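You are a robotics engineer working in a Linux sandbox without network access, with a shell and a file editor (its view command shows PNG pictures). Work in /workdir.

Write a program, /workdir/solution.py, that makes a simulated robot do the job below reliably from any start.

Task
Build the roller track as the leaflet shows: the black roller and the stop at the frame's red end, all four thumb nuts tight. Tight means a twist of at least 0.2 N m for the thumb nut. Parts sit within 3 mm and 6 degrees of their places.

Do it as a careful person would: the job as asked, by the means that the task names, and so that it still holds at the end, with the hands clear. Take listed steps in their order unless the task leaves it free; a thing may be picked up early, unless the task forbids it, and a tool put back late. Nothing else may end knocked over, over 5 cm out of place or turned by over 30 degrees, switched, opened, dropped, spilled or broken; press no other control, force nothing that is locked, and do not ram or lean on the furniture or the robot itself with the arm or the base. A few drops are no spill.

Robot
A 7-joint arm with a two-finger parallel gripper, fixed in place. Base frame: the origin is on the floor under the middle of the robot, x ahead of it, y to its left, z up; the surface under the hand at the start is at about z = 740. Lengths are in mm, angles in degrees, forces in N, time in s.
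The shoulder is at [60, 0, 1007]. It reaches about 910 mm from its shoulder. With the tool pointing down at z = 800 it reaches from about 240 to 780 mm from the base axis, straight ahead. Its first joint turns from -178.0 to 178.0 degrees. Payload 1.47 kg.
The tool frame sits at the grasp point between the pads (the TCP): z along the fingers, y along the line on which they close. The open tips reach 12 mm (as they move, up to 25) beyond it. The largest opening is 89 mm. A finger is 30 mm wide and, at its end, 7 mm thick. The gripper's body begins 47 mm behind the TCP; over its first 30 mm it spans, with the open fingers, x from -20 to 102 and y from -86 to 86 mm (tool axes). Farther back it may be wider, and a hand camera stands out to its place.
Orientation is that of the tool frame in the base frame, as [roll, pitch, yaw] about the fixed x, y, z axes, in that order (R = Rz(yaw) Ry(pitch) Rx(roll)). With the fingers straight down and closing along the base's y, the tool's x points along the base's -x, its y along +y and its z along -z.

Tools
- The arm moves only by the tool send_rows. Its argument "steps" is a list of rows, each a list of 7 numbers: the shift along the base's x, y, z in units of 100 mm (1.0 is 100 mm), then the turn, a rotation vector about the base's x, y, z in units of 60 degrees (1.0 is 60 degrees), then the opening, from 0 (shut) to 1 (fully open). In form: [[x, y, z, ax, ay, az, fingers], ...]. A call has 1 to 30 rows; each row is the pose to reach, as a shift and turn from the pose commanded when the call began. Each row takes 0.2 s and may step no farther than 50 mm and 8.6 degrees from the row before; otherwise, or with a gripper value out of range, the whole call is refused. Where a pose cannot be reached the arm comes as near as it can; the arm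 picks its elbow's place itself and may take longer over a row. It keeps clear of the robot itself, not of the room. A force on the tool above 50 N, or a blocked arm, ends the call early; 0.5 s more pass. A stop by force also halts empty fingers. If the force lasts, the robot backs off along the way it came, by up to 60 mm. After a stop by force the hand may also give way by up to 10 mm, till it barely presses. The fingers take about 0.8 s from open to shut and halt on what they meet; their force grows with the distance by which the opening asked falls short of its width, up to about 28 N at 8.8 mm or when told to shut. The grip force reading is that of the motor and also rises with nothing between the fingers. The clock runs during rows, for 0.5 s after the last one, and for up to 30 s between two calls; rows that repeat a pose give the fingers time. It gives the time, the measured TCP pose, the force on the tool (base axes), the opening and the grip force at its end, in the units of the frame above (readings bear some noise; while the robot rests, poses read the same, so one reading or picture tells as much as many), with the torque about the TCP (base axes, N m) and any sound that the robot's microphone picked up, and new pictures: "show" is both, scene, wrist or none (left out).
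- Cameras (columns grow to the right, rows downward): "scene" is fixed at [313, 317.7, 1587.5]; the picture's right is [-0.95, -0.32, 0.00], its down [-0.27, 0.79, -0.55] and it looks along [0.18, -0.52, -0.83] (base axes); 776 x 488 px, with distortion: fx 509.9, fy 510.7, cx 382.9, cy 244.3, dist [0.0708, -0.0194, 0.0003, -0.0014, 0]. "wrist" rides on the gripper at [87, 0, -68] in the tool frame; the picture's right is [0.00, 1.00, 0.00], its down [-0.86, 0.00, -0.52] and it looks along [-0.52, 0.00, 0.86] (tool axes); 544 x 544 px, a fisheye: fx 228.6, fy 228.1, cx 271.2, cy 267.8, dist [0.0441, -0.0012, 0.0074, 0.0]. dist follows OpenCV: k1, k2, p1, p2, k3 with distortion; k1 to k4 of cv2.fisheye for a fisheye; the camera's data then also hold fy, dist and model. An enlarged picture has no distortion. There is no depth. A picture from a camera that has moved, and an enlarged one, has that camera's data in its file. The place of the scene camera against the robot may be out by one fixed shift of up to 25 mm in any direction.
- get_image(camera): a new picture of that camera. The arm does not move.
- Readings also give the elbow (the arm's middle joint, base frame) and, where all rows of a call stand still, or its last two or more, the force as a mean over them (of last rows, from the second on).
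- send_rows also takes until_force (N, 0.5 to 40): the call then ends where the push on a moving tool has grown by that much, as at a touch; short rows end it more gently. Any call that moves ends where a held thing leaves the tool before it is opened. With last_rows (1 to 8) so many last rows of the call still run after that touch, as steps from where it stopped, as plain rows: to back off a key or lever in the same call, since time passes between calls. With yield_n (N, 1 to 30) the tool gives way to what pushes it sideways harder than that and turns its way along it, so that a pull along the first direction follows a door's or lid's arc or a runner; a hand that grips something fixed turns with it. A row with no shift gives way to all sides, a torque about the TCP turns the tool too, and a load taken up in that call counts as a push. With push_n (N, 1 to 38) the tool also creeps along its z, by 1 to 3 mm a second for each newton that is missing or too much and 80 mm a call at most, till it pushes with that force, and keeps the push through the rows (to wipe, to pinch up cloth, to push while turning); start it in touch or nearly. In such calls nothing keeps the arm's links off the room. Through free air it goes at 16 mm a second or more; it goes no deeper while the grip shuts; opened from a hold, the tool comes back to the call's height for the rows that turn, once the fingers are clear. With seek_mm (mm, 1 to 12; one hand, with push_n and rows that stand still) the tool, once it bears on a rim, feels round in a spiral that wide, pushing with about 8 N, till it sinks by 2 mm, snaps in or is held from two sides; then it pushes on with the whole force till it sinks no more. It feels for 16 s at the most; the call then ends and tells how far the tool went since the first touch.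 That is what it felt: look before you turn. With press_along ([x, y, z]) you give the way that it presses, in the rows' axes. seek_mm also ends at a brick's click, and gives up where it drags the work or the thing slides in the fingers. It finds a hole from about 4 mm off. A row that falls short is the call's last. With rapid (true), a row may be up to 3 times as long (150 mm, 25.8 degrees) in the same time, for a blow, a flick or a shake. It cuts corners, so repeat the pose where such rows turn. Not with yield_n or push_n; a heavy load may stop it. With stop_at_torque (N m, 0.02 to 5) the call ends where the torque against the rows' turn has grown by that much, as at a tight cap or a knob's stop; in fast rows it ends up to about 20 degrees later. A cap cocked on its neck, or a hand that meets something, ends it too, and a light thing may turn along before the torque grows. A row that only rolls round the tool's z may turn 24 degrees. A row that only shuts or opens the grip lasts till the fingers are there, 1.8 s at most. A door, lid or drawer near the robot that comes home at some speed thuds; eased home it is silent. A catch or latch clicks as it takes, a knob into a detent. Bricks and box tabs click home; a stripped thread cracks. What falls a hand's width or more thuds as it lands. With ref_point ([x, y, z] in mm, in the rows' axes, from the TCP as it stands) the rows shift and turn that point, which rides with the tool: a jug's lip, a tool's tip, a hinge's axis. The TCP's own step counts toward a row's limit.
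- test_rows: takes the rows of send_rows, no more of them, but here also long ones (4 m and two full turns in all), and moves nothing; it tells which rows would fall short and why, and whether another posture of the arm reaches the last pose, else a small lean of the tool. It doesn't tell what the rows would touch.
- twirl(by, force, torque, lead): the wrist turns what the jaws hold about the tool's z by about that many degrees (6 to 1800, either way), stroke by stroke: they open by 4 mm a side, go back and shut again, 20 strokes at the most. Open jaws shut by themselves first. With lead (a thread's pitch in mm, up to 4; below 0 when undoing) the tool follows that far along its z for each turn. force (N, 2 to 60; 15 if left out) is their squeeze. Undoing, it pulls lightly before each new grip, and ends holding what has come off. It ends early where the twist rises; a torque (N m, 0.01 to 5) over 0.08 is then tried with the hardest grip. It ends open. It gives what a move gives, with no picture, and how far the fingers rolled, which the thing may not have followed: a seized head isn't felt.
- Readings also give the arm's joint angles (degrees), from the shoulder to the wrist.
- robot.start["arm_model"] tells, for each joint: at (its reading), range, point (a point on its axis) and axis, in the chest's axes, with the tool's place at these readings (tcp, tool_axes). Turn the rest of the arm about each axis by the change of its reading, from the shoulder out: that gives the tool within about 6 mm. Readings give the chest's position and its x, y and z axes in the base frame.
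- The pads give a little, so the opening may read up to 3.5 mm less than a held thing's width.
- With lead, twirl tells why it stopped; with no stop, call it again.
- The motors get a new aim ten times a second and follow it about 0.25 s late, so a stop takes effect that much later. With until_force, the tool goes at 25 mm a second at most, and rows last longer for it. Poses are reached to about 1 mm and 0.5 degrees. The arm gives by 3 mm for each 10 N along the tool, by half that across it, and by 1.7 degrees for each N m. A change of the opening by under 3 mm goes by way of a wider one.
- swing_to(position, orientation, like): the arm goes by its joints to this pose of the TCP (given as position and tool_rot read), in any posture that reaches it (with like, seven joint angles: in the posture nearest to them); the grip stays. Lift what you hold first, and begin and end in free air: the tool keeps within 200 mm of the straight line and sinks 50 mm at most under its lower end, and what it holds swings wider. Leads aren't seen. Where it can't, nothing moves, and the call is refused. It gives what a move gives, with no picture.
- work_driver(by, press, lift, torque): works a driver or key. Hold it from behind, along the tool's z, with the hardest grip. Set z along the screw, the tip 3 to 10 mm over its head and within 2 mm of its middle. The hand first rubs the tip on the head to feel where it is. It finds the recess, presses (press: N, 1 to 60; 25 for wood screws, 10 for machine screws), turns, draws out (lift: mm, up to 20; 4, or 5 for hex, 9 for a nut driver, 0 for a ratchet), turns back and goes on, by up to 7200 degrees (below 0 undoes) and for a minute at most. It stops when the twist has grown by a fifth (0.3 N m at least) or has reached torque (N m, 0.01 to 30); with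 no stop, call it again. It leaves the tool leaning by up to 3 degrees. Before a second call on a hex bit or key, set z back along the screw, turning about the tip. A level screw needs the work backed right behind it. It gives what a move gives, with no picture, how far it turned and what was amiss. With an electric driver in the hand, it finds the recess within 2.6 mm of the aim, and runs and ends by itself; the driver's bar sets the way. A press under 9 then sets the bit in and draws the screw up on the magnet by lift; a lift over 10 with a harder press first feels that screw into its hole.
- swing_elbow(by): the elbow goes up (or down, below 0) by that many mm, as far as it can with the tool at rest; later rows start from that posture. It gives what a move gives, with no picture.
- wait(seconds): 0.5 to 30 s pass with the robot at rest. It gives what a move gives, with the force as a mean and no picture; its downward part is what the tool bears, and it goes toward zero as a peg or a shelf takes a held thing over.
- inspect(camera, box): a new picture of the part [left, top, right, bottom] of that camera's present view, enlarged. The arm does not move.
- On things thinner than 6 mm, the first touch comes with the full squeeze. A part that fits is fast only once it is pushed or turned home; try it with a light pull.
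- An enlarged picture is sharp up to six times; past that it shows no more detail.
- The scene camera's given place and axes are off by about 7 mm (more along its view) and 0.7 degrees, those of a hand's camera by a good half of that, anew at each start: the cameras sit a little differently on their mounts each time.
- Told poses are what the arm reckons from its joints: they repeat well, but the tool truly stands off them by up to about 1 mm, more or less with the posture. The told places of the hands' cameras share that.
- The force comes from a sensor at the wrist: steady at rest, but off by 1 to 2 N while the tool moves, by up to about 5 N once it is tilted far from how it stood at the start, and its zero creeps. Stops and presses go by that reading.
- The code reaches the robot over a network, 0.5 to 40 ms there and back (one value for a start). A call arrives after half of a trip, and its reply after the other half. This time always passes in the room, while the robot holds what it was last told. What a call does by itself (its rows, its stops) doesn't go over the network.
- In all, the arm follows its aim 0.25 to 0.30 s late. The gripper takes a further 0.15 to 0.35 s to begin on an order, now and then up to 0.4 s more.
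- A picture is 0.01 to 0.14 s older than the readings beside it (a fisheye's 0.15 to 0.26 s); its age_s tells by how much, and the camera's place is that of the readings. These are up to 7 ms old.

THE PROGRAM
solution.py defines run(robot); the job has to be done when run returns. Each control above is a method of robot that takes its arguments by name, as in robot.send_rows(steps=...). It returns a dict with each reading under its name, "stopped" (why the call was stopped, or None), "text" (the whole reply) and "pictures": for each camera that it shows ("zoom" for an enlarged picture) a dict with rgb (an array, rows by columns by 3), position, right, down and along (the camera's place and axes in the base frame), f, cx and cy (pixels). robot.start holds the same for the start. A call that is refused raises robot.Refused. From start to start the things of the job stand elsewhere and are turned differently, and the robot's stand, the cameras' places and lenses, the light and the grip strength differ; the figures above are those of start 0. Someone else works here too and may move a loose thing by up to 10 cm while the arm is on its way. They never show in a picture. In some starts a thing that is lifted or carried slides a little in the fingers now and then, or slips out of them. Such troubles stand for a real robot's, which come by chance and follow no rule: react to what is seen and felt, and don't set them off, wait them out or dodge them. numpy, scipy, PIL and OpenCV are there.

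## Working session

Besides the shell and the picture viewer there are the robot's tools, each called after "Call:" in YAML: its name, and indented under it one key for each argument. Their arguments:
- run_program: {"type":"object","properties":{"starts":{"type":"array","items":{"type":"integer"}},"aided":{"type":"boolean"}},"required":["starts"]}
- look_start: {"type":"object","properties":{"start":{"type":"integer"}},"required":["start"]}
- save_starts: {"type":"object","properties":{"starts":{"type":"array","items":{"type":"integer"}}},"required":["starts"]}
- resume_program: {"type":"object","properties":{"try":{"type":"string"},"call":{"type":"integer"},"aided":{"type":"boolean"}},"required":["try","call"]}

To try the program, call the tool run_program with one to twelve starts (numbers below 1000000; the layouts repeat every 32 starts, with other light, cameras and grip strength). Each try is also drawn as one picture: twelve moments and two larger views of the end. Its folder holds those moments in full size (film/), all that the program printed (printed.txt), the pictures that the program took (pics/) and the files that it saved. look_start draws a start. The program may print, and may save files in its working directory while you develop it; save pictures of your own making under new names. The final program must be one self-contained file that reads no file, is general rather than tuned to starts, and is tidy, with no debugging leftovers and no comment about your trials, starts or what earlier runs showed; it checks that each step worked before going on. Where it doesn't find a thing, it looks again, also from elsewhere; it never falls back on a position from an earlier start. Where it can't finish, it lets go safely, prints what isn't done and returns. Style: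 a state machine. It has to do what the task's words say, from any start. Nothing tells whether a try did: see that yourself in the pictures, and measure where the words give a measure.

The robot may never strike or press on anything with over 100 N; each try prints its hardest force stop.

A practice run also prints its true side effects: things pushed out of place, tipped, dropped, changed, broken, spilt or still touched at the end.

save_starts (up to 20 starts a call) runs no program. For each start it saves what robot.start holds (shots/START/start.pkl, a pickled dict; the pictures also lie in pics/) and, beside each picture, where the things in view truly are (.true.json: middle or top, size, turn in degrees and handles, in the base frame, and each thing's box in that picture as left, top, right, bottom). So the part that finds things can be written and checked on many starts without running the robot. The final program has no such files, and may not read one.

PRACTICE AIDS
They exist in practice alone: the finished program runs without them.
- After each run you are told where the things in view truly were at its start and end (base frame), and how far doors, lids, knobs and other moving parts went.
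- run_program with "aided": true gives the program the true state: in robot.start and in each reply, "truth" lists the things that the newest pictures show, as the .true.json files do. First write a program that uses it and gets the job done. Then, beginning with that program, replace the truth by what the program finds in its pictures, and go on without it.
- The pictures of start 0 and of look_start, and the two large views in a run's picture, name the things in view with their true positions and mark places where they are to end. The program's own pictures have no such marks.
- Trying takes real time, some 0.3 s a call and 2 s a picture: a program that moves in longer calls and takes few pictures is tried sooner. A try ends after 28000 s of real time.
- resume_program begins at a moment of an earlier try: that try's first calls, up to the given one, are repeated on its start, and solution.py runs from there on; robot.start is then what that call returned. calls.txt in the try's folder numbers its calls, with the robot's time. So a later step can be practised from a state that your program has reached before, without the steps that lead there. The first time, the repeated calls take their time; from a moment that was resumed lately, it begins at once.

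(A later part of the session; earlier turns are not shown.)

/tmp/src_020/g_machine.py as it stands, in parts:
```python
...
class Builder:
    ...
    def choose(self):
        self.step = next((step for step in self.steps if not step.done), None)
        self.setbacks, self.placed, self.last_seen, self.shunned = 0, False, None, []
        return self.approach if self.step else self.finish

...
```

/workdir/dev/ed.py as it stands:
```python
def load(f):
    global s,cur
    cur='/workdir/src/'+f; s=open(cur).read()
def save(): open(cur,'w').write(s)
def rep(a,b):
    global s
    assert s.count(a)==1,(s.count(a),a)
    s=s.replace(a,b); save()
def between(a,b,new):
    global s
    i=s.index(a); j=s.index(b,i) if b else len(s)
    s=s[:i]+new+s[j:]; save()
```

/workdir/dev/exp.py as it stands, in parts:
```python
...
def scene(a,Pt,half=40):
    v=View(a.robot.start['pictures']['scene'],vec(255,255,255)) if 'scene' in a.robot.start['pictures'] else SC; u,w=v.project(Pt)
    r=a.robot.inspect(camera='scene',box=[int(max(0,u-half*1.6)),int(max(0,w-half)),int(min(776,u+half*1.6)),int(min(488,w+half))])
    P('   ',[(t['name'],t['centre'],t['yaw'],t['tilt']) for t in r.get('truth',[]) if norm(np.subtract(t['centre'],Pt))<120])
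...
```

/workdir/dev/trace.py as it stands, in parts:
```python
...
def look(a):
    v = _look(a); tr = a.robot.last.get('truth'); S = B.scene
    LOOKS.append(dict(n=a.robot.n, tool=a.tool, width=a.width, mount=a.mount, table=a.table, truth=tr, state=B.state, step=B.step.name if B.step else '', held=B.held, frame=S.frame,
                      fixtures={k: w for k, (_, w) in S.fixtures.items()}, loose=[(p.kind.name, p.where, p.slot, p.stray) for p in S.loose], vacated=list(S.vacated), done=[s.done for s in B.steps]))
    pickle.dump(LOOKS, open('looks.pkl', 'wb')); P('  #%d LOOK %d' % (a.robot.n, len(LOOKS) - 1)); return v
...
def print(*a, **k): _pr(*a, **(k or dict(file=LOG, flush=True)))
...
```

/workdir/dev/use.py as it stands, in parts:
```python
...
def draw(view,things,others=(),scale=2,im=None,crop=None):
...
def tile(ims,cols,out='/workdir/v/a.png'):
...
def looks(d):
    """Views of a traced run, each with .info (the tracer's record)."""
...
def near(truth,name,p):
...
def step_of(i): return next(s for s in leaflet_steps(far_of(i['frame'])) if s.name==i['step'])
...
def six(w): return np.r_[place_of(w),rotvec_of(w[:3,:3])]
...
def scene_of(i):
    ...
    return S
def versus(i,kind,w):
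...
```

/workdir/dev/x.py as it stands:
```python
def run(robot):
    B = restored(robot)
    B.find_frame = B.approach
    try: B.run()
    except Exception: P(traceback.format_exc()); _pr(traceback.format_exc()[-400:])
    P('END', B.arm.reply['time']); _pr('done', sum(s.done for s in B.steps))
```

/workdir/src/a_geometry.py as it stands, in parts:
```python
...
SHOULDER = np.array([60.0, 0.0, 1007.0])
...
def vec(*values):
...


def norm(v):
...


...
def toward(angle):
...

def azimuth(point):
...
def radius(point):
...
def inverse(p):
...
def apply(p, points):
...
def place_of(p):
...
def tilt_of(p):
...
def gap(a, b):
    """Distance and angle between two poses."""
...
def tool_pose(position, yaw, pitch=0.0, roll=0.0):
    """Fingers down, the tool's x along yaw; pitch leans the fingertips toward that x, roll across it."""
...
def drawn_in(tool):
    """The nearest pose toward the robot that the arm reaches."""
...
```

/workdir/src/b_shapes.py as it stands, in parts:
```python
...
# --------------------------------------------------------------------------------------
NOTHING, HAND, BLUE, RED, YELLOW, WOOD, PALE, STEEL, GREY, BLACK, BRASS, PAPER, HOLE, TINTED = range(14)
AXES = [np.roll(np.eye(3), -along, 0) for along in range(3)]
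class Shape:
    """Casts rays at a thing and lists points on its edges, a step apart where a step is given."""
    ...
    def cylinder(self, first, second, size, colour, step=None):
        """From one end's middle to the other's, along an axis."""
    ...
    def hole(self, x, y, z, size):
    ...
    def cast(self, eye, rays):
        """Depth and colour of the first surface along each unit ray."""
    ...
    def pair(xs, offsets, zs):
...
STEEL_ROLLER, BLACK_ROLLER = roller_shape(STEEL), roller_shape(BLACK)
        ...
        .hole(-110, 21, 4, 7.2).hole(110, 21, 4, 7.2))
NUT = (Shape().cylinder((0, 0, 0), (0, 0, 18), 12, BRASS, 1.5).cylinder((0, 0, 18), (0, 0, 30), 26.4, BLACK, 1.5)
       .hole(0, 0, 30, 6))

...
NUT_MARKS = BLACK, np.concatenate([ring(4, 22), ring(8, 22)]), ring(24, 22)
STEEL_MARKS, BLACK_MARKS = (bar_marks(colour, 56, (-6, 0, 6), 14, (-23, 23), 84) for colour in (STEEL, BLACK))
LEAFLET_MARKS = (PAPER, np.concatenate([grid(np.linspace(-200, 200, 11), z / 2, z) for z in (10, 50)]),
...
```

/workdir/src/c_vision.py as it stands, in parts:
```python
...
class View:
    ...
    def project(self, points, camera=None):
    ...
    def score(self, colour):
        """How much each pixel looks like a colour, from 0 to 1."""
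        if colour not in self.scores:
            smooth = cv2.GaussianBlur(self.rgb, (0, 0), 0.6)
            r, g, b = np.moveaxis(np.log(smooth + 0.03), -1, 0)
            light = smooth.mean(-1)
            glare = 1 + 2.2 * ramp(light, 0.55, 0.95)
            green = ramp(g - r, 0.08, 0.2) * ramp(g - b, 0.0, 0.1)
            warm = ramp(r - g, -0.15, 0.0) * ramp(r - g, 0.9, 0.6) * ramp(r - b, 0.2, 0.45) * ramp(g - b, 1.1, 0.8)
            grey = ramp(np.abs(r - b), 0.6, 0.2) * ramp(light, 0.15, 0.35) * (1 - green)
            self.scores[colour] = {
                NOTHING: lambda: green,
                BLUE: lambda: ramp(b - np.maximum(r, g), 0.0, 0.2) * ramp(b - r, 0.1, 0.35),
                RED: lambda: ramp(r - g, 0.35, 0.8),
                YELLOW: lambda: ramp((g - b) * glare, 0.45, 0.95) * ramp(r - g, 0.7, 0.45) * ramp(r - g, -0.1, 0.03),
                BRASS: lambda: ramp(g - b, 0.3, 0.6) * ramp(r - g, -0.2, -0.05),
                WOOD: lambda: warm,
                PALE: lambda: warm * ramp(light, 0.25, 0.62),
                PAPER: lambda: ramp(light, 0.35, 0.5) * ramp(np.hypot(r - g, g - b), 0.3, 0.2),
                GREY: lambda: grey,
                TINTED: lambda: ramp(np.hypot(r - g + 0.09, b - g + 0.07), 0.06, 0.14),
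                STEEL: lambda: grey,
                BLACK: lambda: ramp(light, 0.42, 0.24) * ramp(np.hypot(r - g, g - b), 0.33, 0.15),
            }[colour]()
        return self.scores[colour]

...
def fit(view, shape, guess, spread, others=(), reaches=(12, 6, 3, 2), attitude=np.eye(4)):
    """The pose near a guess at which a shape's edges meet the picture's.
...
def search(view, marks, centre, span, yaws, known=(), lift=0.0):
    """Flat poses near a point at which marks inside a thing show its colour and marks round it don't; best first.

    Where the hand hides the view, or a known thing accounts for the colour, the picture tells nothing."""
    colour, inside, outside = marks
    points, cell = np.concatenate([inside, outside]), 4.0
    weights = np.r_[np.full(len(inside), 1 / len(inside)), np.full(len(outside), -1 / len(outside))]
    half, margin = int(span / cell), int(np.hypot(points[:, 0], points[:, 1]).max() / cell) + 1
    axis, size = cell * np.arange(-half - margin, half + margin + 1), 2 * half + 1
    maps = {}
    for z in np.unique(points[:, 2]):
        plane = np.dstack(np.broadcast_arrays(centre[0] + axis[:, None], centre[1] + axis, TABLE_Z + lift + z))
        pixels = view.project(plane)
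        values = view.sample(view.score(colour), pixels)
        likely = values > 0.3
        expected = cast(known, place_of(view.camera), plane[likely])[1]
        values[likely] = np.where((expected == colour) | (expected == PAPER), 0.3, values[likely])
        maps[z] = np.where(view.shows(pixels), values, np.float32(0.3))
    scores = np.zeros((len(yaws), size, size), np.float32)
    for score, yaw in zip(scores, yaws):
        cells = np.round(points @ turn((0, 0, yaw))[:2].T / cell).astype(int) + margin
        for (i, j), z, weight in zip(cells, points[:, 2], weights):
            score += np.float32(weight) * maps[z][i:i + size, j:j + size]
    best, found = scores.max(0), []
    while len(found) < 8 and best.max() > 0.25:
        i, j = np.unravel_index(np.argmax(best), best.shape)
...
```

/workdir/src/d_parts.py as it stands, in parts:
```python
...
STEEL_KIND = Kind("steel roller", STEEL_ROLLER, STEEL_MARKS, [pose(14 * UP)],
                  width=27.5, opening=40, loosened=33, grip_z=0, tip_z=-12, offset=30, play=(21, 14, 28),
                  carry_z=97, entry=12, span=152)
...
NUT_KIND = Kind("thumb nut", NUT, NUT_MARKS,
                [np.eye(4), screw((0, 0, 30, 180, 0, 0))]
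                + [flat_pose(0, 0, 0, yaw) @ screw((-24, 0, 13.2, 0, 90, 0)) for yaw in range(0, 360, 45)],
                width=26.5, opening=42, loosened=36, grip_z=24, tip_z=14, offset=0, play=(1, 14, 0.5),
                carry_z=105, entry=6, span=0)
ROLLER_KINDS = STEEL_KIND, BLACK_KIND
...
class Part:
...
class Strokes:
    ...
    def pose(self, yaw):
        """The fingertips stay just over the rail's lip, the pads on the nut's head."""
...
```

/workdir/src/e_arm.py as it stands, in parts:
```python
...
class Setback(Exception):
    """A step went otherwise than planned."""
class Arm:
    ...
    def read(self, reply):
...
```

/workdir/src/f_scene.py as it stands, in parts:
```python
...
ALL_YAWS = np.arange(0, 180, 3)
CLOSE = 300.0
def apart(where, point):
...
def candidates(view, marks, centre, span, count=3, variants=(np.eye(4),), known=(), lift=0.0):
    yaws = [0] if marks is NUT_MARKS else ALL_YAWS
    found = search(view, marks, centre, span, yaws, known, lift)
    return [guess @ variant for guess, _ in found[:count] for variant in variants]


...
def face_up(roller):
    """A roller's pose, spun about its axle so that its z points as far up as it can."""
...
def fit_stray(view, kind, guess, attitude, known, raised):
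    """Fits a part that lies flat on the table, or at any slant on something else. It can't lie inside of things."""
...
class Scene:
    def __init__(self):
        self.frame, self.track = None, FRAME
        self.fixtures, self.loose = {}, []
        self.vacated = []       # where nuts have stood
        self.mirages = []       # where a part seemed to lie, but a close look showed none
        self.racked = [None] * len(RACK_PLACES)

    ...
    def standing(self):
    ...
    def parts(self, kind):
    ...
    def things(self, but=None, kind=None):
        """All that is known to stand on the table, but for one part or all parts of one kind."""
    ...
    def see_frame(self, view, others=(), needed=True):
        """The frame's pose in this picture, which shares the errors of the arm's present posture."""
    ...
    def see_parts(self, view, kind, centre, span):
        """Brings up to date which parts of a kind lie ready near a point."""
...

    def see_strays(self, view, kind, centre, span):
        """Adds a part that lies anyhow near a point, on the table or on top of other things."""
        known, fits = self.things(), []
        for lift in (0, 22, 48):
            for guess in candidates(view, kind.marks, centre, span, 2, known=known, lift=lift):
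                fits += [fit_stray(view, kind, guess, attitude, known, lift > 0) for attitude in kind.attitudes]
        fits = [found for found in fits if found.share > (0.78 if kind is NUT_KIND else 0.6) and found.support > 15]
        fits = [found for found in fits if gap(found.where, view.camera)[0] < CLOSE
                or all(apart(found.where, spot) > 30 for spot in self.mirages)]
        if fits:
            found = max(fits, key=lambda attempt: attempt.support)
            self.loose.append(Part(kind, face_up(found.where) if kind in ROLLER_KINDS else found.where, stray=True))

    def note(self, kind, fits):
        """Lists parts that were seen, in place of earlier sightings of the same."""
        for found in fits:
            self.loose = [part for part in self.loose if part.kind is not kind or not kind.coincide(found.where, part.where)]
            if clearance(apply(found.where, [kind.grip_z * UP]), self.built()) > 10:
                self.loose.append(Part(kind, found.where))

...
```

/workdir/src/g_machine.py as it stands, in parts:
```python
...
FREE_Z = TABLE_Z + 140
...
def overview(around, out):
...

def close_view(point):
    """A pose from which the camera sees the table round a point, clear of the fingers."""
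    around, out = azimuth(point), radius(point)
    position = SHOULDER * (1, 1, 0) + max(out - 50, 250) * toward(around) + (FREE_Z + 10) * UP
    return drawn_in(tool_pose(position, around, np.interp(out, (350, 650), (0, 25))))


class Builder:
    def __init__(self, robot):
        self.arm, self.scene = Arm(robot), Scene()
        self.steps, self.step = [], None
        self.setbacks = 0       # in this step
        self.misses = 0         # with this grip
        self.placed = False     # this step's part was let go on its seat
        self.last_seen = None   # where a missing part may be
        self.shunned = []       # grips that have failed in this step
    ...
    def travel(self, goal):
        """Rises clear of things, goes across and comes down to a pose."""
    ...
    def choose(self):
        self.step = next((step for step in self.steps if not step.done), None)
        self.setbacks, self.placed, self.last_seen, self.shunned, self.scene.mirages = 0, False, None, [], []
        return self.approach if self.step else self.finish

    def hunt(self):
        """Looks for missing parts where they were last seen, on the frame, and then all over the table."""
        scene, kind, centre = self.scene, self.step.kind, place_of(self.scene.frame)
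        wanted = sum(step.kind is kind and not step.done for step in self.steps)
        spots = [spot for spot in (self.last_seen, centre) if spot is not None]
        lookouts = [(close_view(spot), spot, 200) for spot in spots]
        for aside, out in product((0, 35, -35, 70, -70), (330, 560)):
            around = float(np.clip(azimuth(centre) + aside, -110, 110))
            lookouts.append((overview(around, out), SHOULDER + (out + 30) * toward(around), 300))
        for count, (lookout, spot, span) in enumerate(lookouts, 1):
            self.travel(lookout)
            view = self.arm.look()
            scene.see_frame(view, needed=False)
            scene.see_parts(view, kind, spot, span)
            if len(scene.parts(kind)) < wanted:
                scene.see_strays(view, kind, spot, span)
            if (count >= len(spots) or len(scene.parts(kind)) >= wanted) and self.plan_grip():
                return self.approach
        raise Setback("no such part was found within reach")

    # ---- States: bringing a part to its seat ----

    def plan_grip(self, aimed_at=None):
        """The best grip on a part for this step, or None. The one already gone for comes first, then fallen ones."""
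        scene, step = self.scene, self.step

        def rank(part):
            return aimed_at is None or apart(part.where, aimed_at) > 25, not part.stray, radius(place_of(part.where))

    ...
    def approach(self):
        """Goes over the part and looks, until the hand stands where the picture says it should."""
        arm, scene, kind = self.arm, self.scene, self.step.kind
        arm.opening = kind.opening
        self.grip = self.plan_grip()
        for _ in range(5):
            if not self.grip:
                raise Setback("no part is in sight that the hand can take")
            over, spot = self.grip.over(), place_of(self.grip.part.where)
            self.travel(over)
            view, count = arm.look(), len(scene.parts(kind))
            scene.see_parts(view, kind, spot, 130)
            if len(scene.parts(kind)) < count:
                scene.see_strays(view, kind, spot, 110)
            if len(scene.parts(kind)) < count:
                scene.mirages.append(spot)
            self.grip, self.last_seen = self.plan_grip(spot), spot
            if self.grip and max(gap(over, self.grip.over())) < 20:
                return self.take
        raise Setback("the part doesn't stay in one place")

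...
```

```bash
cd /workdir; cat > /tmp/e.py <<'EOF'
exec(open('/workdir/dev/ed.py').read())
load('b_shapes.py')
rep('''NUT = (Shape().cylinder((0, 0, 0), (0, 0, 18), 12, BRASS, 1.5).cylinder((0, 0, 18), (0, 0, 30), 26.4, BLACK, 1.5)
       .hole(0, 0, 30, 6))''','''NUT = (Shape().cylinder((0, 0, 0), (0, 0, 18.7), 13.5, BRASS, 1.5)
       .cylinder((0, 0, 18.7), (0, 0, 30), 26.8, BLACK, 1.5).hole(0, 0, 30, 6))''')
rep('NOTHING, HAND, BLUE,','NOTHING, ANYTHING, BLUE,')
s=s.replace(', HAND)',', BLACK)'); save()
load('c_vision.py')
rep('''                NOTHING: lambda: green,
''','''                NOTHING: lambda: green,
                ANYTHING: lambda: 1 - green,
''')
rep('''        expected = cast(known, place_of(view.camera), plane[likely])[1]
        values[likely] = np.where((expected == colour) | (expected == PAPER), 0.3, values[likely])
''','''        depth, expected = cast(known, eye, plane[likely])
        hidden = depth < (np.inf if colour == ANYTHING else np.linalg.norm(plane[likely] - eye, axis=1))
        values[likely] = np.where(hidden | (expected == colour) | (expected == PAPER), 0.3, values[likely])
''')
rep('''    points, cell = np.concatenate([inside, outside]), 4.0
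''','''    points, cell, eye = np.concatenate([inside, outside]), 4.0, place_of(view.camera)
''')
rep("Where the hand hides the view, or a known thing accounts for the colour, the picture tells nothing.","Where the hand or a known thing hides the view, or accounts for the colour, the picture tells nothing.")
load('f_scene.py')
rep("yaws = [0] if marks is NUT_MARKS else ALL_YAWS","yaws = [0] if marks[1] is NUT_MARKS[1] else ALL_YAWS")
between('''        known, fits = self.things(), []
        for lift in (0, 22, 48):''','''        if fits:
            found = max(fits''','''        known, fits = self.things(), []
        for marks, lift in ((ANYTHING, *kind.marks[1:]), 0), (kind.marks, 0), (kind.marks, 22), (kind.marks, 48):
            for guess in candidates(view, marks, centre, span, 2, known=known, lift=lift):
                far = gap(guess, view.camera)[0] > CLOSE
                if not far or all(apart(guess, spot) > 30 for spot in self.mirages):
                    least = 0.5 if far and not lift else 0.75 if kind is NUT_KIND else 0.6
                    tries = [fit_stray(view, kind, guess, attitude, known, lift > 0) for attitude in kind.attitudes]
                    fits += [found for found in tries if found.share > least and found.support > 15]
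''')
EOF
python3 /tmp/e.py
cat > /tmp/v8.py <<'EOF'
exec(open('/workdir/dev/use.py').read())
V=looks('022_start10')
for k in range(12):
    v=V[k]; S=scene_of(v.info); known=S.things()
    c=place_of(v.tool)+30*toward(azimuth(place_of(v.tool))); span=200 if k<2 else 300
    print(k,[(tuple(place_of(g)[:2].astype(int).tolist()),round(s,2)) for g,s in search(v,(ANYTHING,*NUT_MARKS[1:]),c,span,[0],known,0)][:4])
    t=time.time(); S.see_strays(v,NUT_KIND,c,span); print('   ',round(time.time()-t,1),[(place_of(p.where),tilt_of(p.where)) for p in S.parts(NUT_KIND)])
EOF
python3 /tmp/v8.py
```

```text
0 [((248, -322), 0.99), ((192, -154), 0.63), ((192, -198), 0.53), ((192, -402), 0.44)]
    11.1 [(array([ 246.11, -324.6 ,  770.  ]), 179.99992463543148)]
1 [((427, -267), 0.49), ((387, -415), 0.48), ((471, -267), 0.48), ((467, -403), 0.38)]
    9.8 []
2 [((247, -325), 0.99), ((183, -177), 0.63), ((187, -281), 0.45), ((183, -141), 0.41)]
    10.8 [(array([ 247.04, -325.24,  770.  ]), 179.9999780994162)]
3 [((190, -180), 0.63), ((190, -212), 0.62), ((194, -436), 0.56), ((414, -272), 0.52)]
    11.4 []
4 [((250, -320), 0.97), ((186, -68), 0.55), ((194, -216), 0.54), ((190, -248), 0.53)]
    10.9 [(array([ 240.11, -339.57,  753.2 ]), 90.00000536749914)]
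5 [((753, -235), 0.65), ((837, -235), 0.61), ((505, 152), 0.57), ((777, -235), 0.55)]
    8.5 []
6 [((243, -326), 0.99), ((-164, -170), 0.41), ((-8, -286), 0.41), ((175, -494), 0.4)]
    10.3 [(array([ 242.84, -326.98,  740.  ]), 4.597711793052988e-06)]
7 [((328, -844), 0.74), ((464, -776), 0.68), ((440, -776), 0.67), ((416, -788), 0.66)]
    9.9 []
8 [((473, 421), 0.75), ((277, 413), 0.75), ((277, 337), 0.75), ((541, 385), 0.74)]
    12.6 []
9 [((437, 383), 0.77), ((453, 411), 0.76), ((477, 423), 0.76), ((357, 391), 0.73)]
    14.0 []
10 [((237, -326), 0.95), ((157, -278), 0.59), ((-166, -106), 0.41), ((-142, -214), 0.41)]
    14.0 [(array([ 263.39, -328.38,  753.2 ]), 90.00000795456596)]
11 [((150, -462), 0.46), ((150, -842), 0.41), ((-245, -318), 0.41), ((-221, -426), 0.41)]
    13.8 []
```

```bash
cd /workdir; cat > /tmp/e.py <<'EOF'
exec(open('/workdir/dev/ed.py').read())
load('f_scene.py')
between('    def see_strays(','    def note(','''    def see_strays(self, view, kind, centre, span, visited=()):
        """Looks for a part that lies anyhow near a point, on the table or on top of other things.

        One that is seen from near is listed. Of one that is glimpsed from afar, the place is given for a closer look."""
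        known, fits = self.things(), []
        for marks, lift in ((ANYTHING, *kind.marks[1:]), 0), (kind.marks, 0), (kind.marks, 22), (kind.marks, 48):
            for guess in candidates(view, marks, centre, span, 2, known=known, lift=lift):
                far = gap(guess, view.camera)[0] > CLOSE
                if not far or all(apart(guess, spot) > 60 for spot in visited):
                    least = 0.5 if far and not lift else 0.75 if kind is NUT_KIND else 0.6
                    tries = [fit_stray(view, kind, guess, attitude, known, lift > 0) for attitude in kind.attitudes]
                    fits += [(found, far) for found in tries if found.share > least and found.support > 15]
        found, far = max(fits, key=lambda pair: pair[0].support, default=(None, False))
        if found and not far:
            self.loose.append(Part(kind, face_up(found.where) if kind in ROLLER_KINDS else found.where, stray=True))
        return place_of(found.where) if far else None

''')
rep('''        self.mirages = []       # where a part seemed to lie, but a close look showed none
''','')
load('g_machine.py')
rep('''self.setbacks, self.placed, self.last_seen, self.shunned, self.scene.mirages = 0, False, None, [], []''','''self.setbacks, self.placed, self.last_seen, self.shunned = 0, False, None, []''')
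rep('''            if len(scene.parts(kind)) < count:
                scene.mirages.append(spot)
''','')
between('''        spots = [spot for spot in (self.last_seen, centre)''','''    # ---- States: bringing''','''        spots, visited = [spot for spot in (self.last_seen, centre) if spot is not None], []
        areas = [(float(np.clip(azimuth(centre) + aside, -110, 110)), out)
                 for aside, out in product((0, 35, -35, 70, -70), (330, 560))]
        while spots or areas:
            if spots:
                visited.append(spots.pop(0))
                lookout, spot, span = close_view(visited[-1]), visited[-1], 200
            else:
                around, out = areas.pop(0)
                lookout, spot, span = overview(around, out), SHOULDER + (out + 30) * toward(around), 300
            self.travel(lookout)
            view = self.arm.look()
            scene.see_frame(view, needed=False)
            scene.see_parts(view, kind, spot, span)
            if len(scene.parts(kind)) < wanted:
                glimpse = scene.see_strays(view, kind, spot, span, visited + spots)
                spots += [] if glimpse is None else [glimpse]
            if (not spots or len(scene.parts(kind)) >= wanted) and self.plan_grip():
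                return self.approach
        self.setbacks += 4
        raise Setback("no such part was found within reach")

''')
EOF
python3 /tmp/e.py; dev/build.sh dev/trace.py dev/_snap.py dev/x.py
```

```text
1789 solution.py
```

Call:
resume_program:
  try: "021_start10"
  call: 364
  aided: true

```text
start 10: the program ran to its end; ended at 986 s after 108 calls; force stops 0; side effects: none; picture: runs/023_start10/film.png
truly, at the start (base frame, mm): track frame middle [429.0, -363.0, 773.0], turned 94.0 degrees; steel roller middle [267.0, -61.0, 763.0], turned -2.0 degrees; steel roller middle [320.0, -63.0, 763.0], turned -2.0 degrees; steel roller middle [426.0, -67.0, 763.0], turned -2.0 degrees; steel roller middle [479.0, -68.0, 763.0], turned -2.0 degrees; steel roller middle [532.0, -70.0, 763.0], turned -2.0 degrees; steel roller middle [585.0, -72.0, 763.0], turned -2.0 degrees; brake roller middle [373.0, -65.0, 763.0], turned -2.0 degrees; end stop middle [386.0, -782.0, 774.0], turned -65.0 degrees; guide rail middle [426.0, -621.0, 750.0], turned -3.0 degrees; guide rail middle [405.0, -686.0, 750.0], turned 0.0 degrees; thumb nut middle [270.0, -333.0, 755.0], turned -81.0 degrees; thumb nut middle [270.0, -238.0, 755.0], turned -29.0 degrees; thumb nut middle [250.0, -400.0, 755.0], turned -161.0 degrees; thumb nut middle [234.0, -482.0, 755.0], turned -32.0 degrees; roller rack middle [425.0, -66.0, 755.0], turned -2.0 degrees
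truly, at the end (base frame, mm): track frame middle [429.0, -363.0, 773.0], turned 94.0 degrees; steel roller middle [439.0, -520.0, 781.0], turned -86.0 degrees; steel roller middle [437.0, -476.0, 781.0], turned -86.0 degrees; steel roller middle [434.0, -433.0, 781.0], turned -86.0 degrees; steel roller middle [431.0, -389.0, 781.0], turned -86.0 degrees; steel roller middle [428.0, -345.0, 781.0], turned -86.0 degrees; steel roller middle [425.0, -301.0, 781.0], turned -86.0 degrees; brake roller middle [422.0, -256.0, 781.0], turned -86.0 degrees; end stop middle [419.0, -213.0, 797.0], turned -86.0 degrees; guide rail middle [520.0, -359.0, 800.0], turned -86.0 degrees; guide rail middle [337.0, -373.0, 800.0], turned 94.0 degrees; thumb nut middle [340.0, -482.0, 809.0], turned -70.0 degrees; thumb nut middle [532.0, -470.0, 809.0], turned -168.0 degrees; thumb nut middle [326.0, -263.0, 809.0], turned -31.0 degrees; stop holder middle [392.0, -797.0, 753.0], turned -65.0 degrees; roller track leaflet middle [762.0, -442.0, 873.0], turned -89.0 degrees
done 14
```

```bash
cd /workdir; head -90 runs/023_start10/log.txt | sed 's/ q \[.*\] S/ S/' | cut -c1-200
```

```text
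== approach | thumb nut on the near rail at the plain end 
!! SETBACK no part is in sight that the hand can take
Setback at thumb nut on the near rail at the plain end: no part is in sight that the hand can take.
== recover | thumb nut on the near rail at the plain end 
  #1 t696.4 n1  [ 290.4 -227.8  890.4] [-44.5   1.9  -0.1] e [0.  0.1 0. ] F [0.5 0.3 0. ] T [-0.05  0.07  0.01] w 35.6 0.0 S272  
  #2 t697.9 n3  [ 290.6 -227.9  940.1] [-44.5   1.9  -0.1] e [ 0.2  0.  -0.3] F [ 0.5  0.6 -0. ] T [-0.05  0.09  0.01] w 35.6 0.0 S298  
== hunt | thumb nut on the near rail at the plain end 
  #3 t699.7 n4  [ 255.1 -192.8  890.2] [-45.    0.2  -0.2] e [ 0.2 -0.1  0.2] F [ 0.3  0.  -0.4] T [-0.04  0.08  0.01] w 35.6 0.1 S236  
  #4 LOOK 0
      fit track q0.96 s104 (429.0 -366.4 739.9 | -0.01 0.01 93.83) moved (-0.1 0.3 -0.1 | -0.01 0.01 -0.07) 0.1s
      parts 0.2s
      strays 12.1s S(246.3 -324.8 770.0 | 180.00 0.00 -0.32)
== approach | thumb nut on the near rail at the plain end 
  #5 t719.0 n14  [ 228.9 -324.8  824.5] [ 0.3 70.1  0.2] e [ 0.4 -0.   0.3] F [ 3.2  0.8 -1.2] T [-0.12  0.07 -0.11] w 41.6 0.0 S271  
  #6 LOOK 1
      parts 0.0s
      strays 7.3s S(246.6 -324.9 770.0 | -180.00 0.00 -0.52)
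== take | thumb nut on the near rail at the plain end 
  #7 t728.9 n1  [ 228.7 -324.6  799.6] [ 0.3 70.1  0.3] e [-0.1  0.3 -0.6] F [ 3.2  0.8 -1.1] T [-0.11  0.1  -0.11] w 41.6 0.0 S278  
  #8 t731.0 n8 until_for=8 [ 229.  -325.5  764.6] [-0.2 69.8 -0.2] e [ 0.2 -0.6  0.4] F [ 3.2  0.9 -0.6] T [-0.12  0.08 -0.12] w 41.6 0.0 S290  
  #9 t732.4 n1  [ 229.  -325.4  764.6] [-0.2 69.8 -0.2] e [ 0.2 -0.5  0.4] F [ 3.4  0.8 -0.6] T [-0.11  0.1  -0.09] w 26.8 27.9 S290  
  #10 t733.5 n3  [ 228.5 -324.1  794.2] [-0.2 69.7 -0.1] e [-0.3  0.8 -0. ] F [ 3.3  1.1 -1.1] T [-0.12  0.07 -0.15] w 26.8 27.8 S277  
== put_down | thumb nut on the near rail at the plain end held (-17.8 0.2 5.8 | -0.00 70.00 -0.52)
  #11 t738.5 n20  [ 246.8 -343.5  805.2] [-89.7 -19.9  -0.2] e [ 0.2 -0.4  0.1] F [ 1.1 -0.8 -0.6] T [0.06 0.15 0.06] w 26.8 28.1 S398  
  #12 t739.6 n1  [ 246.7 -342.5  784.6] [-90.1 -19.8   0.1] e [ 0.1  0.6 -0.5] F [ 0.9 -0.9 -0.6] T [0.07 0.14 0.06] w 26.8 27.9 S394  
  #13 t741.9 n9 yield_n=2 until_for=4 [ 246.1 -343.2  770.6] [-90.1 -19.9   0.1] e [-0.5 -0.1  3.5] F [ 1.1 -0.5  0.3] T [0.07 0.16 0.06] w 26.8 27.5 S394 STOP stopped in row 9: the force on the tool 
  #14 t743.0 n1  [ 246.1 -343.2  770.6] [-90.1 -19.9   0.1] e [0. 0. 0.] F [ 1.1 -0.5  0.2] T [0.05 0.18 0.07] w 41.6 0.0 S394  
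  #15 t744.6 n3  [ 246.5 -342.9  815.5] [-90.1 -19.9   0.1] e [ 0.4  0.3 -0.1] F [ 0.7 -0.4  0.2] T [0.05 0.15 0.06] w 41.6 0.0 S399  
== hunt | thumb nut on the near rail at the plain end 
  #16 t747.1 n8  [ 222.3 -305.4  890.1] [-61.9   3.8  -0.2] e [-0.3 -0.5  0.1] F [0.5 0.1 0.1] T [-0.05  0.09  0.  ] w 41.6 0.0 S282  
  #17 LOOK 2
      fit track q0.96 s188 (429.9 -365.7 739.8 | -0.05 0.01 93.82) moved (0.7 -0.9 -0.2 | -0.05 0.01 -0.01) 0.1s
      parts 0.3s
      strays 14.6s
  #18 t764.3 n6  [ 393.6 -331.   890.1] [-44.9  14.1   0.2] e [0.1 0.2 0.1] F [1.3 0.2 0.2] T [-0.1   0.07 -0.02] w 41.6 0.1 S352  
  #19 LOOK 3
      fit track q0.86 s200 (428.7 -366.4 739.4 | 0.00 -0.09 93.72) moved (-0.7 1.2 -0.6 | 0.00 -0.09 -0.10) 0.2s
      parts 0.2s
      strays 9.7s
  #20 t776.9 n8  [ 293.9 -232.5 1129.7] [-44.7  24.9   0. ] e [-0.3  0.  -0.3] F [0.1 1.1 0.3] T [-0.13  0.08 -0.05] w 41.6 0.1 S352  
  #21 LOOK 4
      fit track q0.79 s268 (430.0 -364.9 740.0 | 0.01 -0.00 93.93) moved (1.5 -1.4 0.0 | 0.01 -0.00 0.20) 0.2s
      parts 0.2s
      strays 11.5s
  #22 t791.2 n7  [ 457.2 -394.2 1130.2] [-44.7  24.9   0.1] e [-0.2  0.4  0.2] F [1.3 0.3 0. ] T [-0.19  0.13 -0.09] w 41.6 0.0 S499  
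  #23 LOOK 5
      fit track q0.77 s148 (430.0 -365.6 739.9 | -0.00 -0.01 93.73) moved (-0.7 0.1 -0.1 | -0.00 -0.01 -0.19) 0.2s
      parts 0.2s
      strays 11.1s
  #24 t805.9 n11  [ 385.3  -56.3 1130.2] [-9.8 25.  -0.1] e [ 0.1 -0.1  0.2] F [ 0.7  0.7 -0.1] T [-0.1   0.19 -0.04] w 41.6 0.0 S352  
  #25 LOOK 6
      fit track q0.80 s188 (429.9 -366.1 739.9 | 0.00 -0.00 93.87) moved (-0.6 0.1 -0.1 | 0.00 -0.00 0.14) 0.2s
      parts 0.2s (250.5 -317.6 740.0 | 0.00 0.00 0.03)
== approach | thumb nut on the near rail at the plain end 
  #26 t809.6 n11  [ 251.1 -317.4  839.3] [-58.8   0.4   0.1] e [0.6 0.2 0.4] F [ 0.3 -0.6 -0.6] T [-0.03  0.02  0.01] w 41.6 0.0 S303  
  #27 LOOK 7
      parts 0.2s
      strays 11.4s S(244.9 -348.9 751.6 | -105.73 89.34 -15.06)
  #28 t827.1 n23  [ 244.3 -317.2  832.4] [ 90.6 -20.1  -0.1] e [-0.2 -0.2 -0.7] F [0.7 0.5 0. ] T [-0.12  0.04 -0.01] w 41.6 0.0 S226  
  #29 LOOK 8
      parts 0.1s
      strays 11.5s S(245.5 -349.6 753.2 | 0.01 90.00 90.10)
== take | thumb nut on the near rail at the plain end 
  #30 t840.4 n1  [ 244.8 -316.4  810.4] [ 89.8 -25.1   0. ] e [-0.7 -0.6  0.4] F [ 0.6  0.8 -0.2] T [-0.14  0.06 -0.01] w 41.6 0.1 S209  
  #31 t842.6 n8 until_for=8 [ 246.  -315.8  773.8] [ 90.3 -25.1   0.1] e [ 0.5  0.  -0.2] F [0.6 1.1 0.4] T [-0.15  0.1  -0.03] w 41.6 0.0 S212  
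  #32 t844.5 n1  [ 245.9 -315.6  774. ] [ 90.3 -25.   -0.1] e [ 0.4  0.2 -0. ] F [0.3 0.9 0.3] T [-0.14  0.08 -0.03] w 26.4 27.5 S211  
  #33 t845.6 n3  [ 245.7 -315.5  804. ] [ 90.2 -24.9  -0.1] e [ 0.2  0.3 -0. ] F [ 0.5  1.5 -0.1] T [-0.21  0.08 -0.03] w 26.4 27.3 S209  
== put_down | thumb nut on the near rail at the plain end held (-20.8 0.0 33.7 | -180.00 -65.00 -0.00)
  #34 t850.2 n18  [ 228.  -335.5  807.4] [29.8 64.9  0. ] e [ 0.6  0.5 -0.3] F [ 3.6 -0.6 -1.3] T [-0.01  0.21  0.3 ] w 26.4 27.5 S389  
  #35 t851.3 n1  [ 227.3 -336.1  788.1] [29.8 64.8  0. ] e [-0.1 -0.1  0.4] F [ 3.6 -0.4 -1.1] T [-0.01  0.18  0.27] w 26.4 28.3 S393  
  #36 t853.9 n10 yield_n=2 until_for=4 [ 227.4 -336.1  773.2] [29.7 64.9  0. ] e [-0.  -0.1  3.5] F [ 3.2 -0.4  0.5] T [-0.02  0.23  0.29] w 26.4 27.4 S396 STOP stopped in row 10: the force on the too
  #37 t855.2 n1  [ 227.4 -336.1  773.2] [29.8 64.9  0. ] e [0. 0. 0.] F [ 3.4 -0.3 -0.2] T [-0.01  0.18  0.28] w 42.4 0.1 S396  
  #38 t856.8 n3  [ 228.  -335.9  817.9] [29.7 64.9  0. ] e [ 0.6  0.2 -0.3] F [ 3.2 -0.1 -0.3] T [0.   0.16 0.27] w 42.4 0.1 S387  
== hunt | thumb nut on the near rail at the plain end 
  #39 t861.3 n18  [ 220.3 -282.1  890.5] [-60.4   2.2   0.2] e [-0.4  0.2  0.5] F [0.7 0.3 0.2] T [-0.05  0.11  0.  ] w 42.4 0.0 S271  
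  #40 LOOK 9
      fit track q0.98 s164 (429.9 -365.4 739.8 | -0.05 0.00 93.82) moved (0.7 -0.0 -0.2 | -0.05 0.00 -0.05) 0.1s
      parts 0.2s (246.0 -326.0 740.0 | 0.00 -0.00 -0.05)
== approach | thumb nut on the near rail at the plain end 
  #41 t863.5 n4  [ 246.  -325.9  838.6] [-60.3  -0.2   0.2] e [ 0.   0.1 -0.3] F [ 0.8 -0.8 -0.6] T [0.03 0.11 0.  ] w 42.4 0.1 S310  
  #42 LOOK 10
      parts 0.2s (245.8 -326.1 740.0 | -0.00 -0.00 -0.07)
== take | thumb nut on the near rail at the plain end 
  #43 t864.9 n1  [ 246.  -325.8  815.3] [-60.3   0.2  -0.1] e [0.2 0.3 0.4] F [ 0.4 -0.4 -0.1] T [-0.03  0.07  0.01] w 42.4 0.0 S303  
  #44 t867.0 n8 until_for=8 [ 245.5 -326.3  778.8] [-60.3   0.2  -0.1] e [-0.3 -0.2 -0.1] F [ 0.4  0.1 -0.2] T [-0.03  0.08  0.01] w 42.4 0.0 S299  
  #45 t868.9 n1  [ 245.5 -326.   778.7] [-60.3   0.2  -0.1] e [-0.3  0.1 -0.2] F [ 0.6 -0.2  0.1] T [0.02 0.1  0.01] w 26.0 27.8 S299  
  #46 t870.3 n4  [ 246.  -326.3  809.5] [-60.3   0.3  -0.1] e [ 0.2 -0.2  0.6] F [ 0.4  0.  -0.2] T [-0.02  0.09  0.01] w 26.0 27.6 S302  
== align | thumb nut on the near rail at the plain end held (0.0 0.0 38.9 | 180.00 0.00 0.00)
  #47 t872.6 n7  [ 340.9 -481.8  868.9] [-56.3   0.    0.2] e [-0.6 -0.2 -0. ] F [ 0.8 -0.4 -0.1] T [0.02 0.08 0.01] w 26.0 28.6 S494  
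  #48 LOOK 11
```

View /workdir/runs/023_start10/film.png

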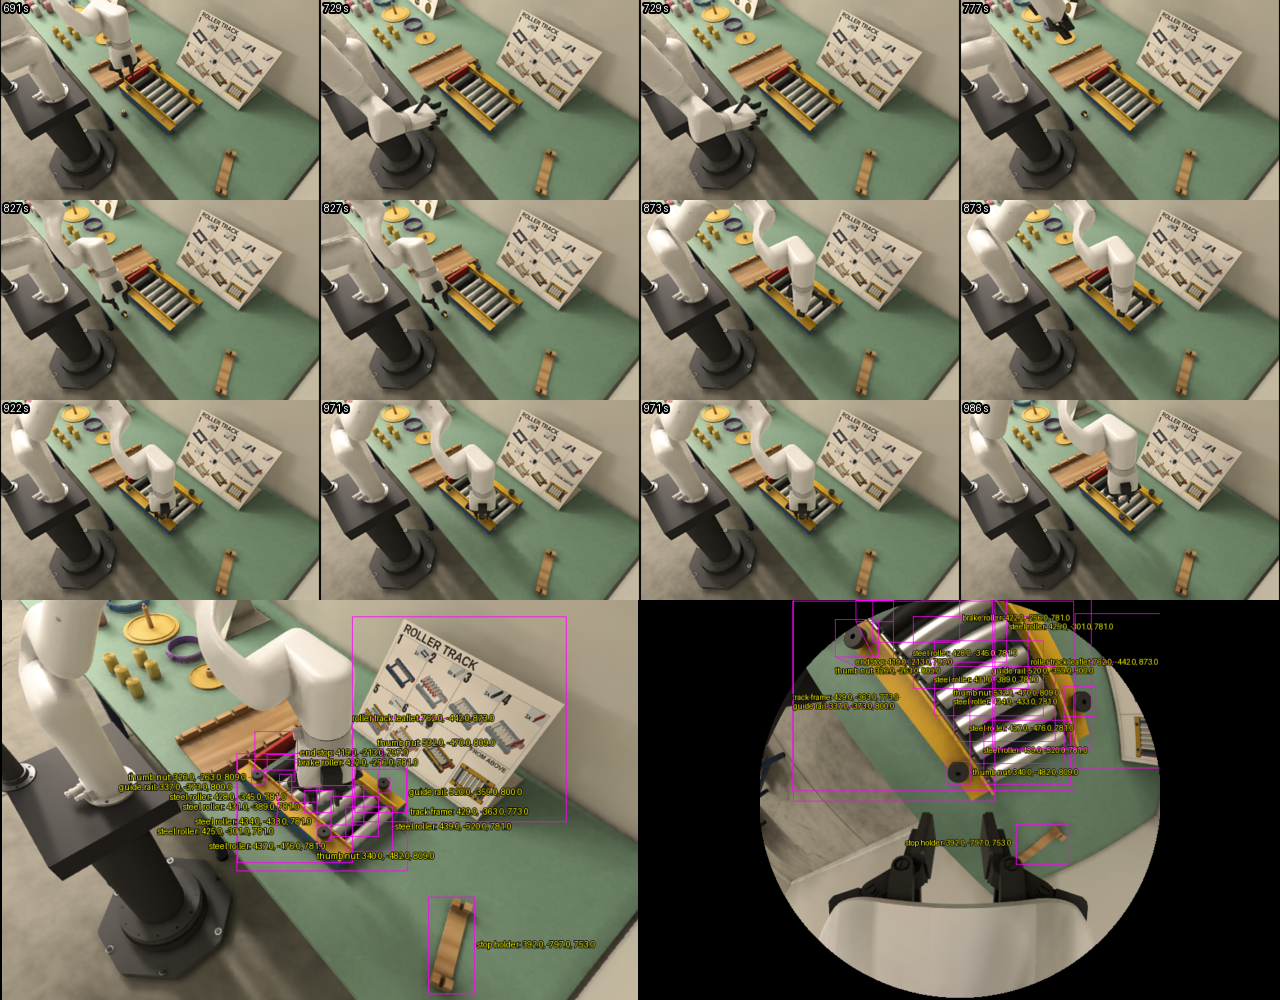

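```bash
cd /workdir; cat > /tmp/v8.py <<'EOF'
exec(open('/workdir/dev/use.py').read())
V=looks('023_start10'); ims=[]
W=pose((245.5,-349.6,753.2),Rotation.from_euler('xyz',(0,90,90),degrees=True).as_matrix())
for k in (2,4,6,7,8):
    v=V[k]; S=scene_of(v.info); S.loose=[]; known=S.things()
    c=vec(246,-330,0)
    G=search(v,(ANYTHING,*NUT_MARKS[1:]),c,200,[0],known,0)
    print(k,[(tuple(place_of(g)[:2].astype(int).tolist()),round(s,2)) for g,s in G][:4])
    print('   ',[(round(f.share,2),f.support) for f in [fit_stray(v,NUT_KIND,G[0][0],a,known,False) for a in NUT_KIND.attitudes]])
    f=fit(v,NUT,W,(5,5,5,0.1,5,5),known,(4,2)); print(f.share,f.support,place_of(f.where),tilt_of(f.where))
    px=v.project(apply(W,[[0,0,18]]))[0]
    im=draw(v,[(NUT,f.where)],S.things(),6); x,y=(px*6).astype(int); 
    raw=cv2.resize(v.picture['rgb'],None,fx=6,fy=6,interpolation=cv2.INTER_CUBIC)
    ims+= [a[max(y-150,0):y+150,max(x-150,0):x+150] for a in (raw,im)]
tile(ims,4)
EOF
python3 /tmp/v8.py
```

```text
2 [((246, -330), 0.96), ((186, -530), 0.5), ((186, -274), 0.49), ((186, -314), 0.44)]
    [(0.38, 6.8999999999999995), (0.19, -18.4), (0.7, 57.49999999999999), (0.72, 60.949999999999996), (0.72, 60.949999999999996), (0.71, 59.224999999999994), (0.51, 27.599999999999998), (0.51, 27.599999999999998), (0.51, 27.599999999999998), (0.51, 27.599999999999998)]
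0.6842105263157895 50.0 [ 244.89 -349.5   752.37] 90.59052508599028
4 [((246, -330), 0.89), ((186, -198), 0.61), ((186, -294), 0.5), ((362, -282), 0.45)]
    [(0.42, 11.5), (0.33, 0.0), (0.95, 63.824999999999996), (0.95, 63.824999999999996), (0.95, 63.824999999999996), (0.95, 63.824999999999996), (0.95, 63.824999999999996), (0.64, 26.45), (0.64, 26.45), (0.64, 26.45)]
0.9508196721311475 56.5 [ 244.96 -350.17  746.35] 89.16832745062558
6 [((250, -330), 0.92), ((190, -230), 0.69), ((190, -254), 0.58), ((190, -278), 0.42)]
    [(0.73, 41.4), (0.49, 19.549999999999997), (0.34, 1.15), (0.96, 97.74999999999999), (0.96, 98.89999999999999), (0.96, 98.89999999999999), (0.96, 98.89999999999999), (0.4, 11.5), (0.52, 33.349999999999994), (0.52, 33.349999999999994)]
0.9550561797752809 83.0 [ 244.6  -350.82  748.71] 89.14639462739927
7 [((246, -330), 0.95), ((194, -262), 0.63), ((194, -502), 0.54), ((194, -334), 0.51)]
    [(0.41, 12.075), (0.17, -25.874999999999996), (0.32, -2.875), (0.73, 70.14999999999999), (0.72, 68.425), (0.71, 67.85), (0.73, 71.3), (0.5, 31.624999999999996), (0.51, 33.349999999999994), (0.29, -8.625)]
0.7403846153846154 63.5 [ 244.83 -349.08  751.99] 90.05626461673428
8 [((246, -326), 0.86), ((190, -214), 0.57), ((190, -362), 0.43), ((190, -338), 0.42)]
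    [(0.39, 10.924999999999999), (0.37, 6.324999999999999), (0.37, 5.75), (0.97, 123.62499999999999), (1.0, 128.79999999999998), (0.5, 33.349999999999994), (0.32, -1.7249999999999999), (0.4, 12.075), (0.55, 39.099999999999994), (0.38, 9.2)]
1.0 110.0 [ 245.49 -349.49  753.15] 89.68094252664866
```

View /workdir/v/a.png

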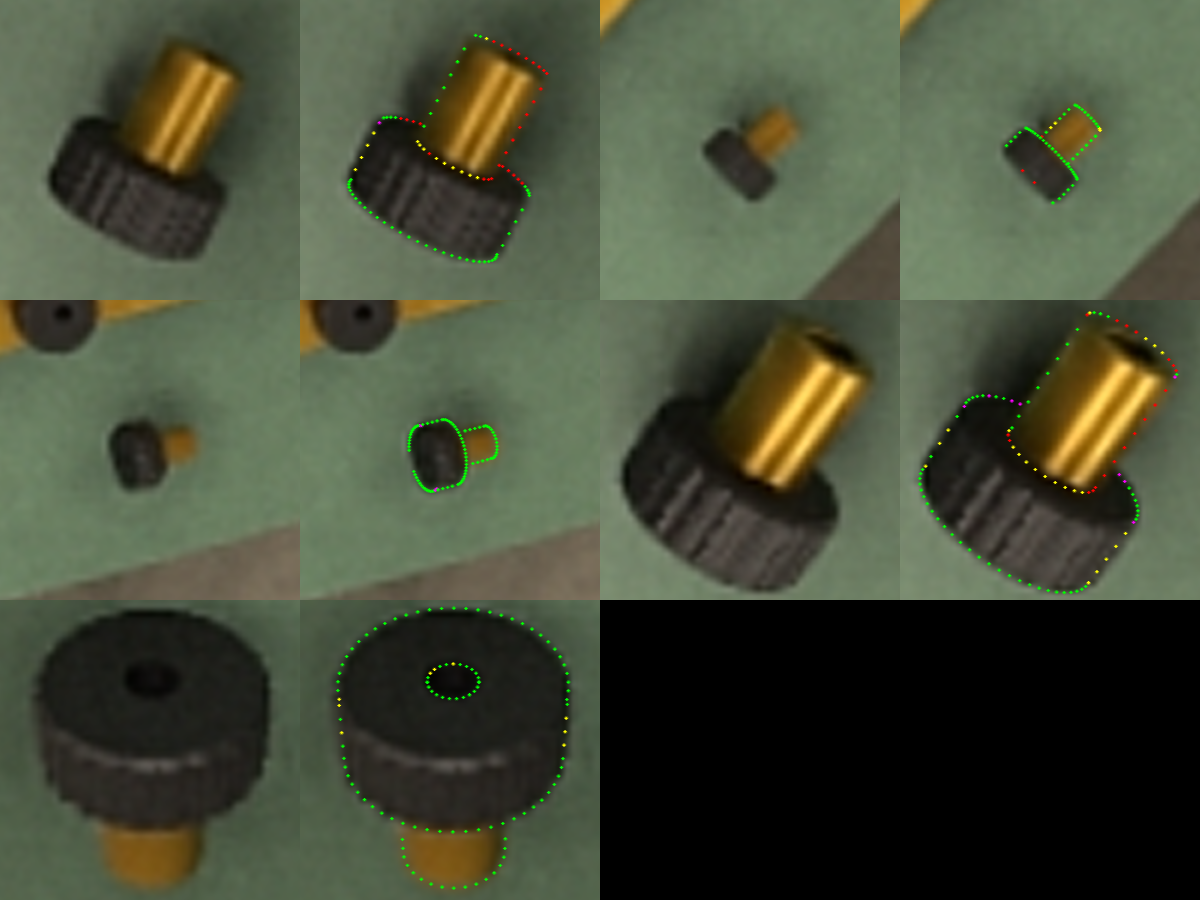

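```bash
cd /workdir; cat > /tmp/e.py <<'EOF'
exec(open('/workdir/dev/ed.py').read())
load('f_scene.py')
rep("least = 0.5 if far and not lift else 0.75 if kind is NUT_KIND else 0.6","least = (0.75 if kind is NUT_KIND else 0.6) if lift else (0.5 if far else 0.6)")
load('g_machine.py')
between('def close_view(','class Builder','''def close_view(point, swivel):
    """A pose from which the camera sees the table round a point, clear of the fingers."""
    yaw = azimuth(point) + swivel
    position = vec(*point[:2], FREE_Z + 10) - min(50, radius(point) - 250) * toward(yaw)
    return drawn_in(tool_pose(position, yaw, np.interp(radius(point), (350, 650), (0, 25))))


''')
rep("close_view(visited[-1]), visited[-1], 200","close_view(visited[-1], 40 * (self.setbacks % 3 - 1)), visited[-1], 200")
EOF
python3 /tmp/e.py; grep -n "Setback\|LOOK" runs/021_start27/log.txt | sed -n '8,50p' | cut -c1-150
```

```text
27:  #18 LOOK 7
36:  #24 LOOK 8
40:  #26 LOOK 9
50:  #31 LOOK 10
58:  #33 LOOK 11
67:  #39 LOOK 12
77:  #44 LOOK 13
85:  #46 LOOK 14
94:  #52 LOOK 15
104:  #57 LOOK 16
112:  #59 LOOK 17
121:  #65 LOOK 18
131:  #70 LOOK 19
139:  #72 LOOK 20
148:  #78 LOOK 21
158:  #83 LOOK 22
165:  #85 LOOK 23
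173:  #87 LOOK 24
182:  #93 LOOK 25
186:  #95 LOOK 26
193:Setback at steel roller in slot 6: the part doesn't meet its seat.
198:  #100 LOOK 27
202:  #102 LOOK 28
209:Setback at steel roller in slot 6: the part doesn't meet its seat.
214:  #107 LOOK 29
221:Setback at steel roller in slot 6: the part doesn't meet its seat.
232:  #117 LOOK 30
237:  #119 LOOK 31
246:  #125 LOOK 32
250:  #127 LOOK 33
254:  #129 LOOK 34
261:Setback at steel roller in slot 6: the part doesn't meet its seat.
266:  #134 LOOK 35
273:Setback at steel roller in slot 6: the part doesn't meet its seat.
278:  #139 LOOK 36
282:  #141 LOOK 37
292:  #146 LOOK 38
299:  #148 LOOK 39
306:Setback at steel roller in slot 6: the part doesn't sit in its place.
312:  #152 LOOK 40
318:  #154 LOOK 41
322:Setback at steel roller in slot 6: no part is in sight that the hand can take.
328:  #158 LOOK 42
```

```bash
cd /workdir; cat > /tmp/v8.py <<'EOF'
exec(open('/workdir/dev/use.py').read())
V=looks('021_start27'); ims=[]
for k in (38,39,40,41,42,43):
    v=V[k]; i=v.info; S=scene_of(i); S.loose=[p for p in S.loose if p.slot is not None]
    seat=S.frame@step_of(i).seat
    t=time.time(); S.see_frame(v,needed=False); g=S.see_strays(v,STEEL_KIND,place_of(seat),130)
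    P_=[p for p in S.loose if p.stray]
    print(k,i['state'],round(time.time()-t,1),[ (six(inverse(seat)@p.where),versus(i,STEEL_KIND,p.where)) for p in P_], near(i['truth'],'steel roller',place_of(seat)))
    im=draw(v,[(STEEL_ROLLER,p.where) for p in P_],S.standing(),2)
    px=v.project(place_of(seat)[None])[0]; x,y=(px*2).astype(int)
    ims.append(im[max(y-220,0):y+220,max(x-220,0):x+220])
tile(ims,3)
EOF
python3 /tmp/v8.py
```

```text
38 check 4.8 [(array([  1.73,  -3.54,   0.95,  -7.33,   0.06, 178.94]), '[  1.1   4.  -11.1] yaw41/-56 tilt5/45')] {'name': 'steel roller', 'centre': [564.0, 336.0, 793.0], 'size': [28.0, 159.0, 28.0], 'yaw': -56.0, 'tilt': 45, 'foot_top_z': [761.0, 824.0]}
39 check 5.0 [(array([  -1.63,   14.66,  -27.  ,    0.  ,    0.  , -176.3 ]), '[  2.1  30.4 -27. ] yaw46/-48 tilt0/15')] {'name': 'steel roller', 'centre': [564.0, 336.0, 793.0], 'size': [28.0, 159.0, 28.0], 'yaw': -56.0, 'tilt': 45, 'foot_top_z': [761.0, 824.0]}
40 hunt 5.3 [(array([  8.29,   0.71,  -0.75, -16.45,   0.  , 179.22]), '[ -5.6  -0.4 -12.8] yaw42/-56 tilt10/45')] {'name': 'steel roller', 'centre': [564.0, 336.0, 793.0], 'size': [28.0, 159.0, 28.0], 'yaw': -56.0, 'tilt': 45, 'foot_top_z': [761.0, 824.0]}
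41 approach 5.0 [(array([   2.43,   -0.24,   14.73,   11.5 ,    0.07, -178.97]), '[0.4 0.6 2.7] yaw43/-56 tilt7/45')] {'name': 'steel roller', 'centre': [564.0, 336.0, 793.0], 'size': [28.0, 159.0, 28.0], 'yaw': -56.0, 'tilt': 45, 'foot_top_z': [761.0, 824.0]}
42 hunt 5.5 [(array([  -0.58,    0.78,  -27.  ,   -0.  ,   -0.  , -179.81]), '[  3.4  -0.4 -39. ] yaw42/-56 tilt0/45')] {'name': 'steel roller', 'centre': [564.0, 336.0, 793.0], 'size': [28.0, 159.0, 28.0], 'yaw': -56.0, 'tilt': 45, 'foot_top_z': [761.0, 824.0]}
43 approach 5.3 [(array([  2.97,   0.18,  13.33, -13.22,   0.04, 179.18]), '[-0.3  0.3  1.3] yaw42/-56 tilt8/45')] {'name': 'steel roller', 'centre': [564.0, 336.0, 793.0], 'size': [28.0, 159.0, 28.0], 'yaw': -56.0, 'tilt': 45, 'foot_top_z': [761.0, 824.0]}
```

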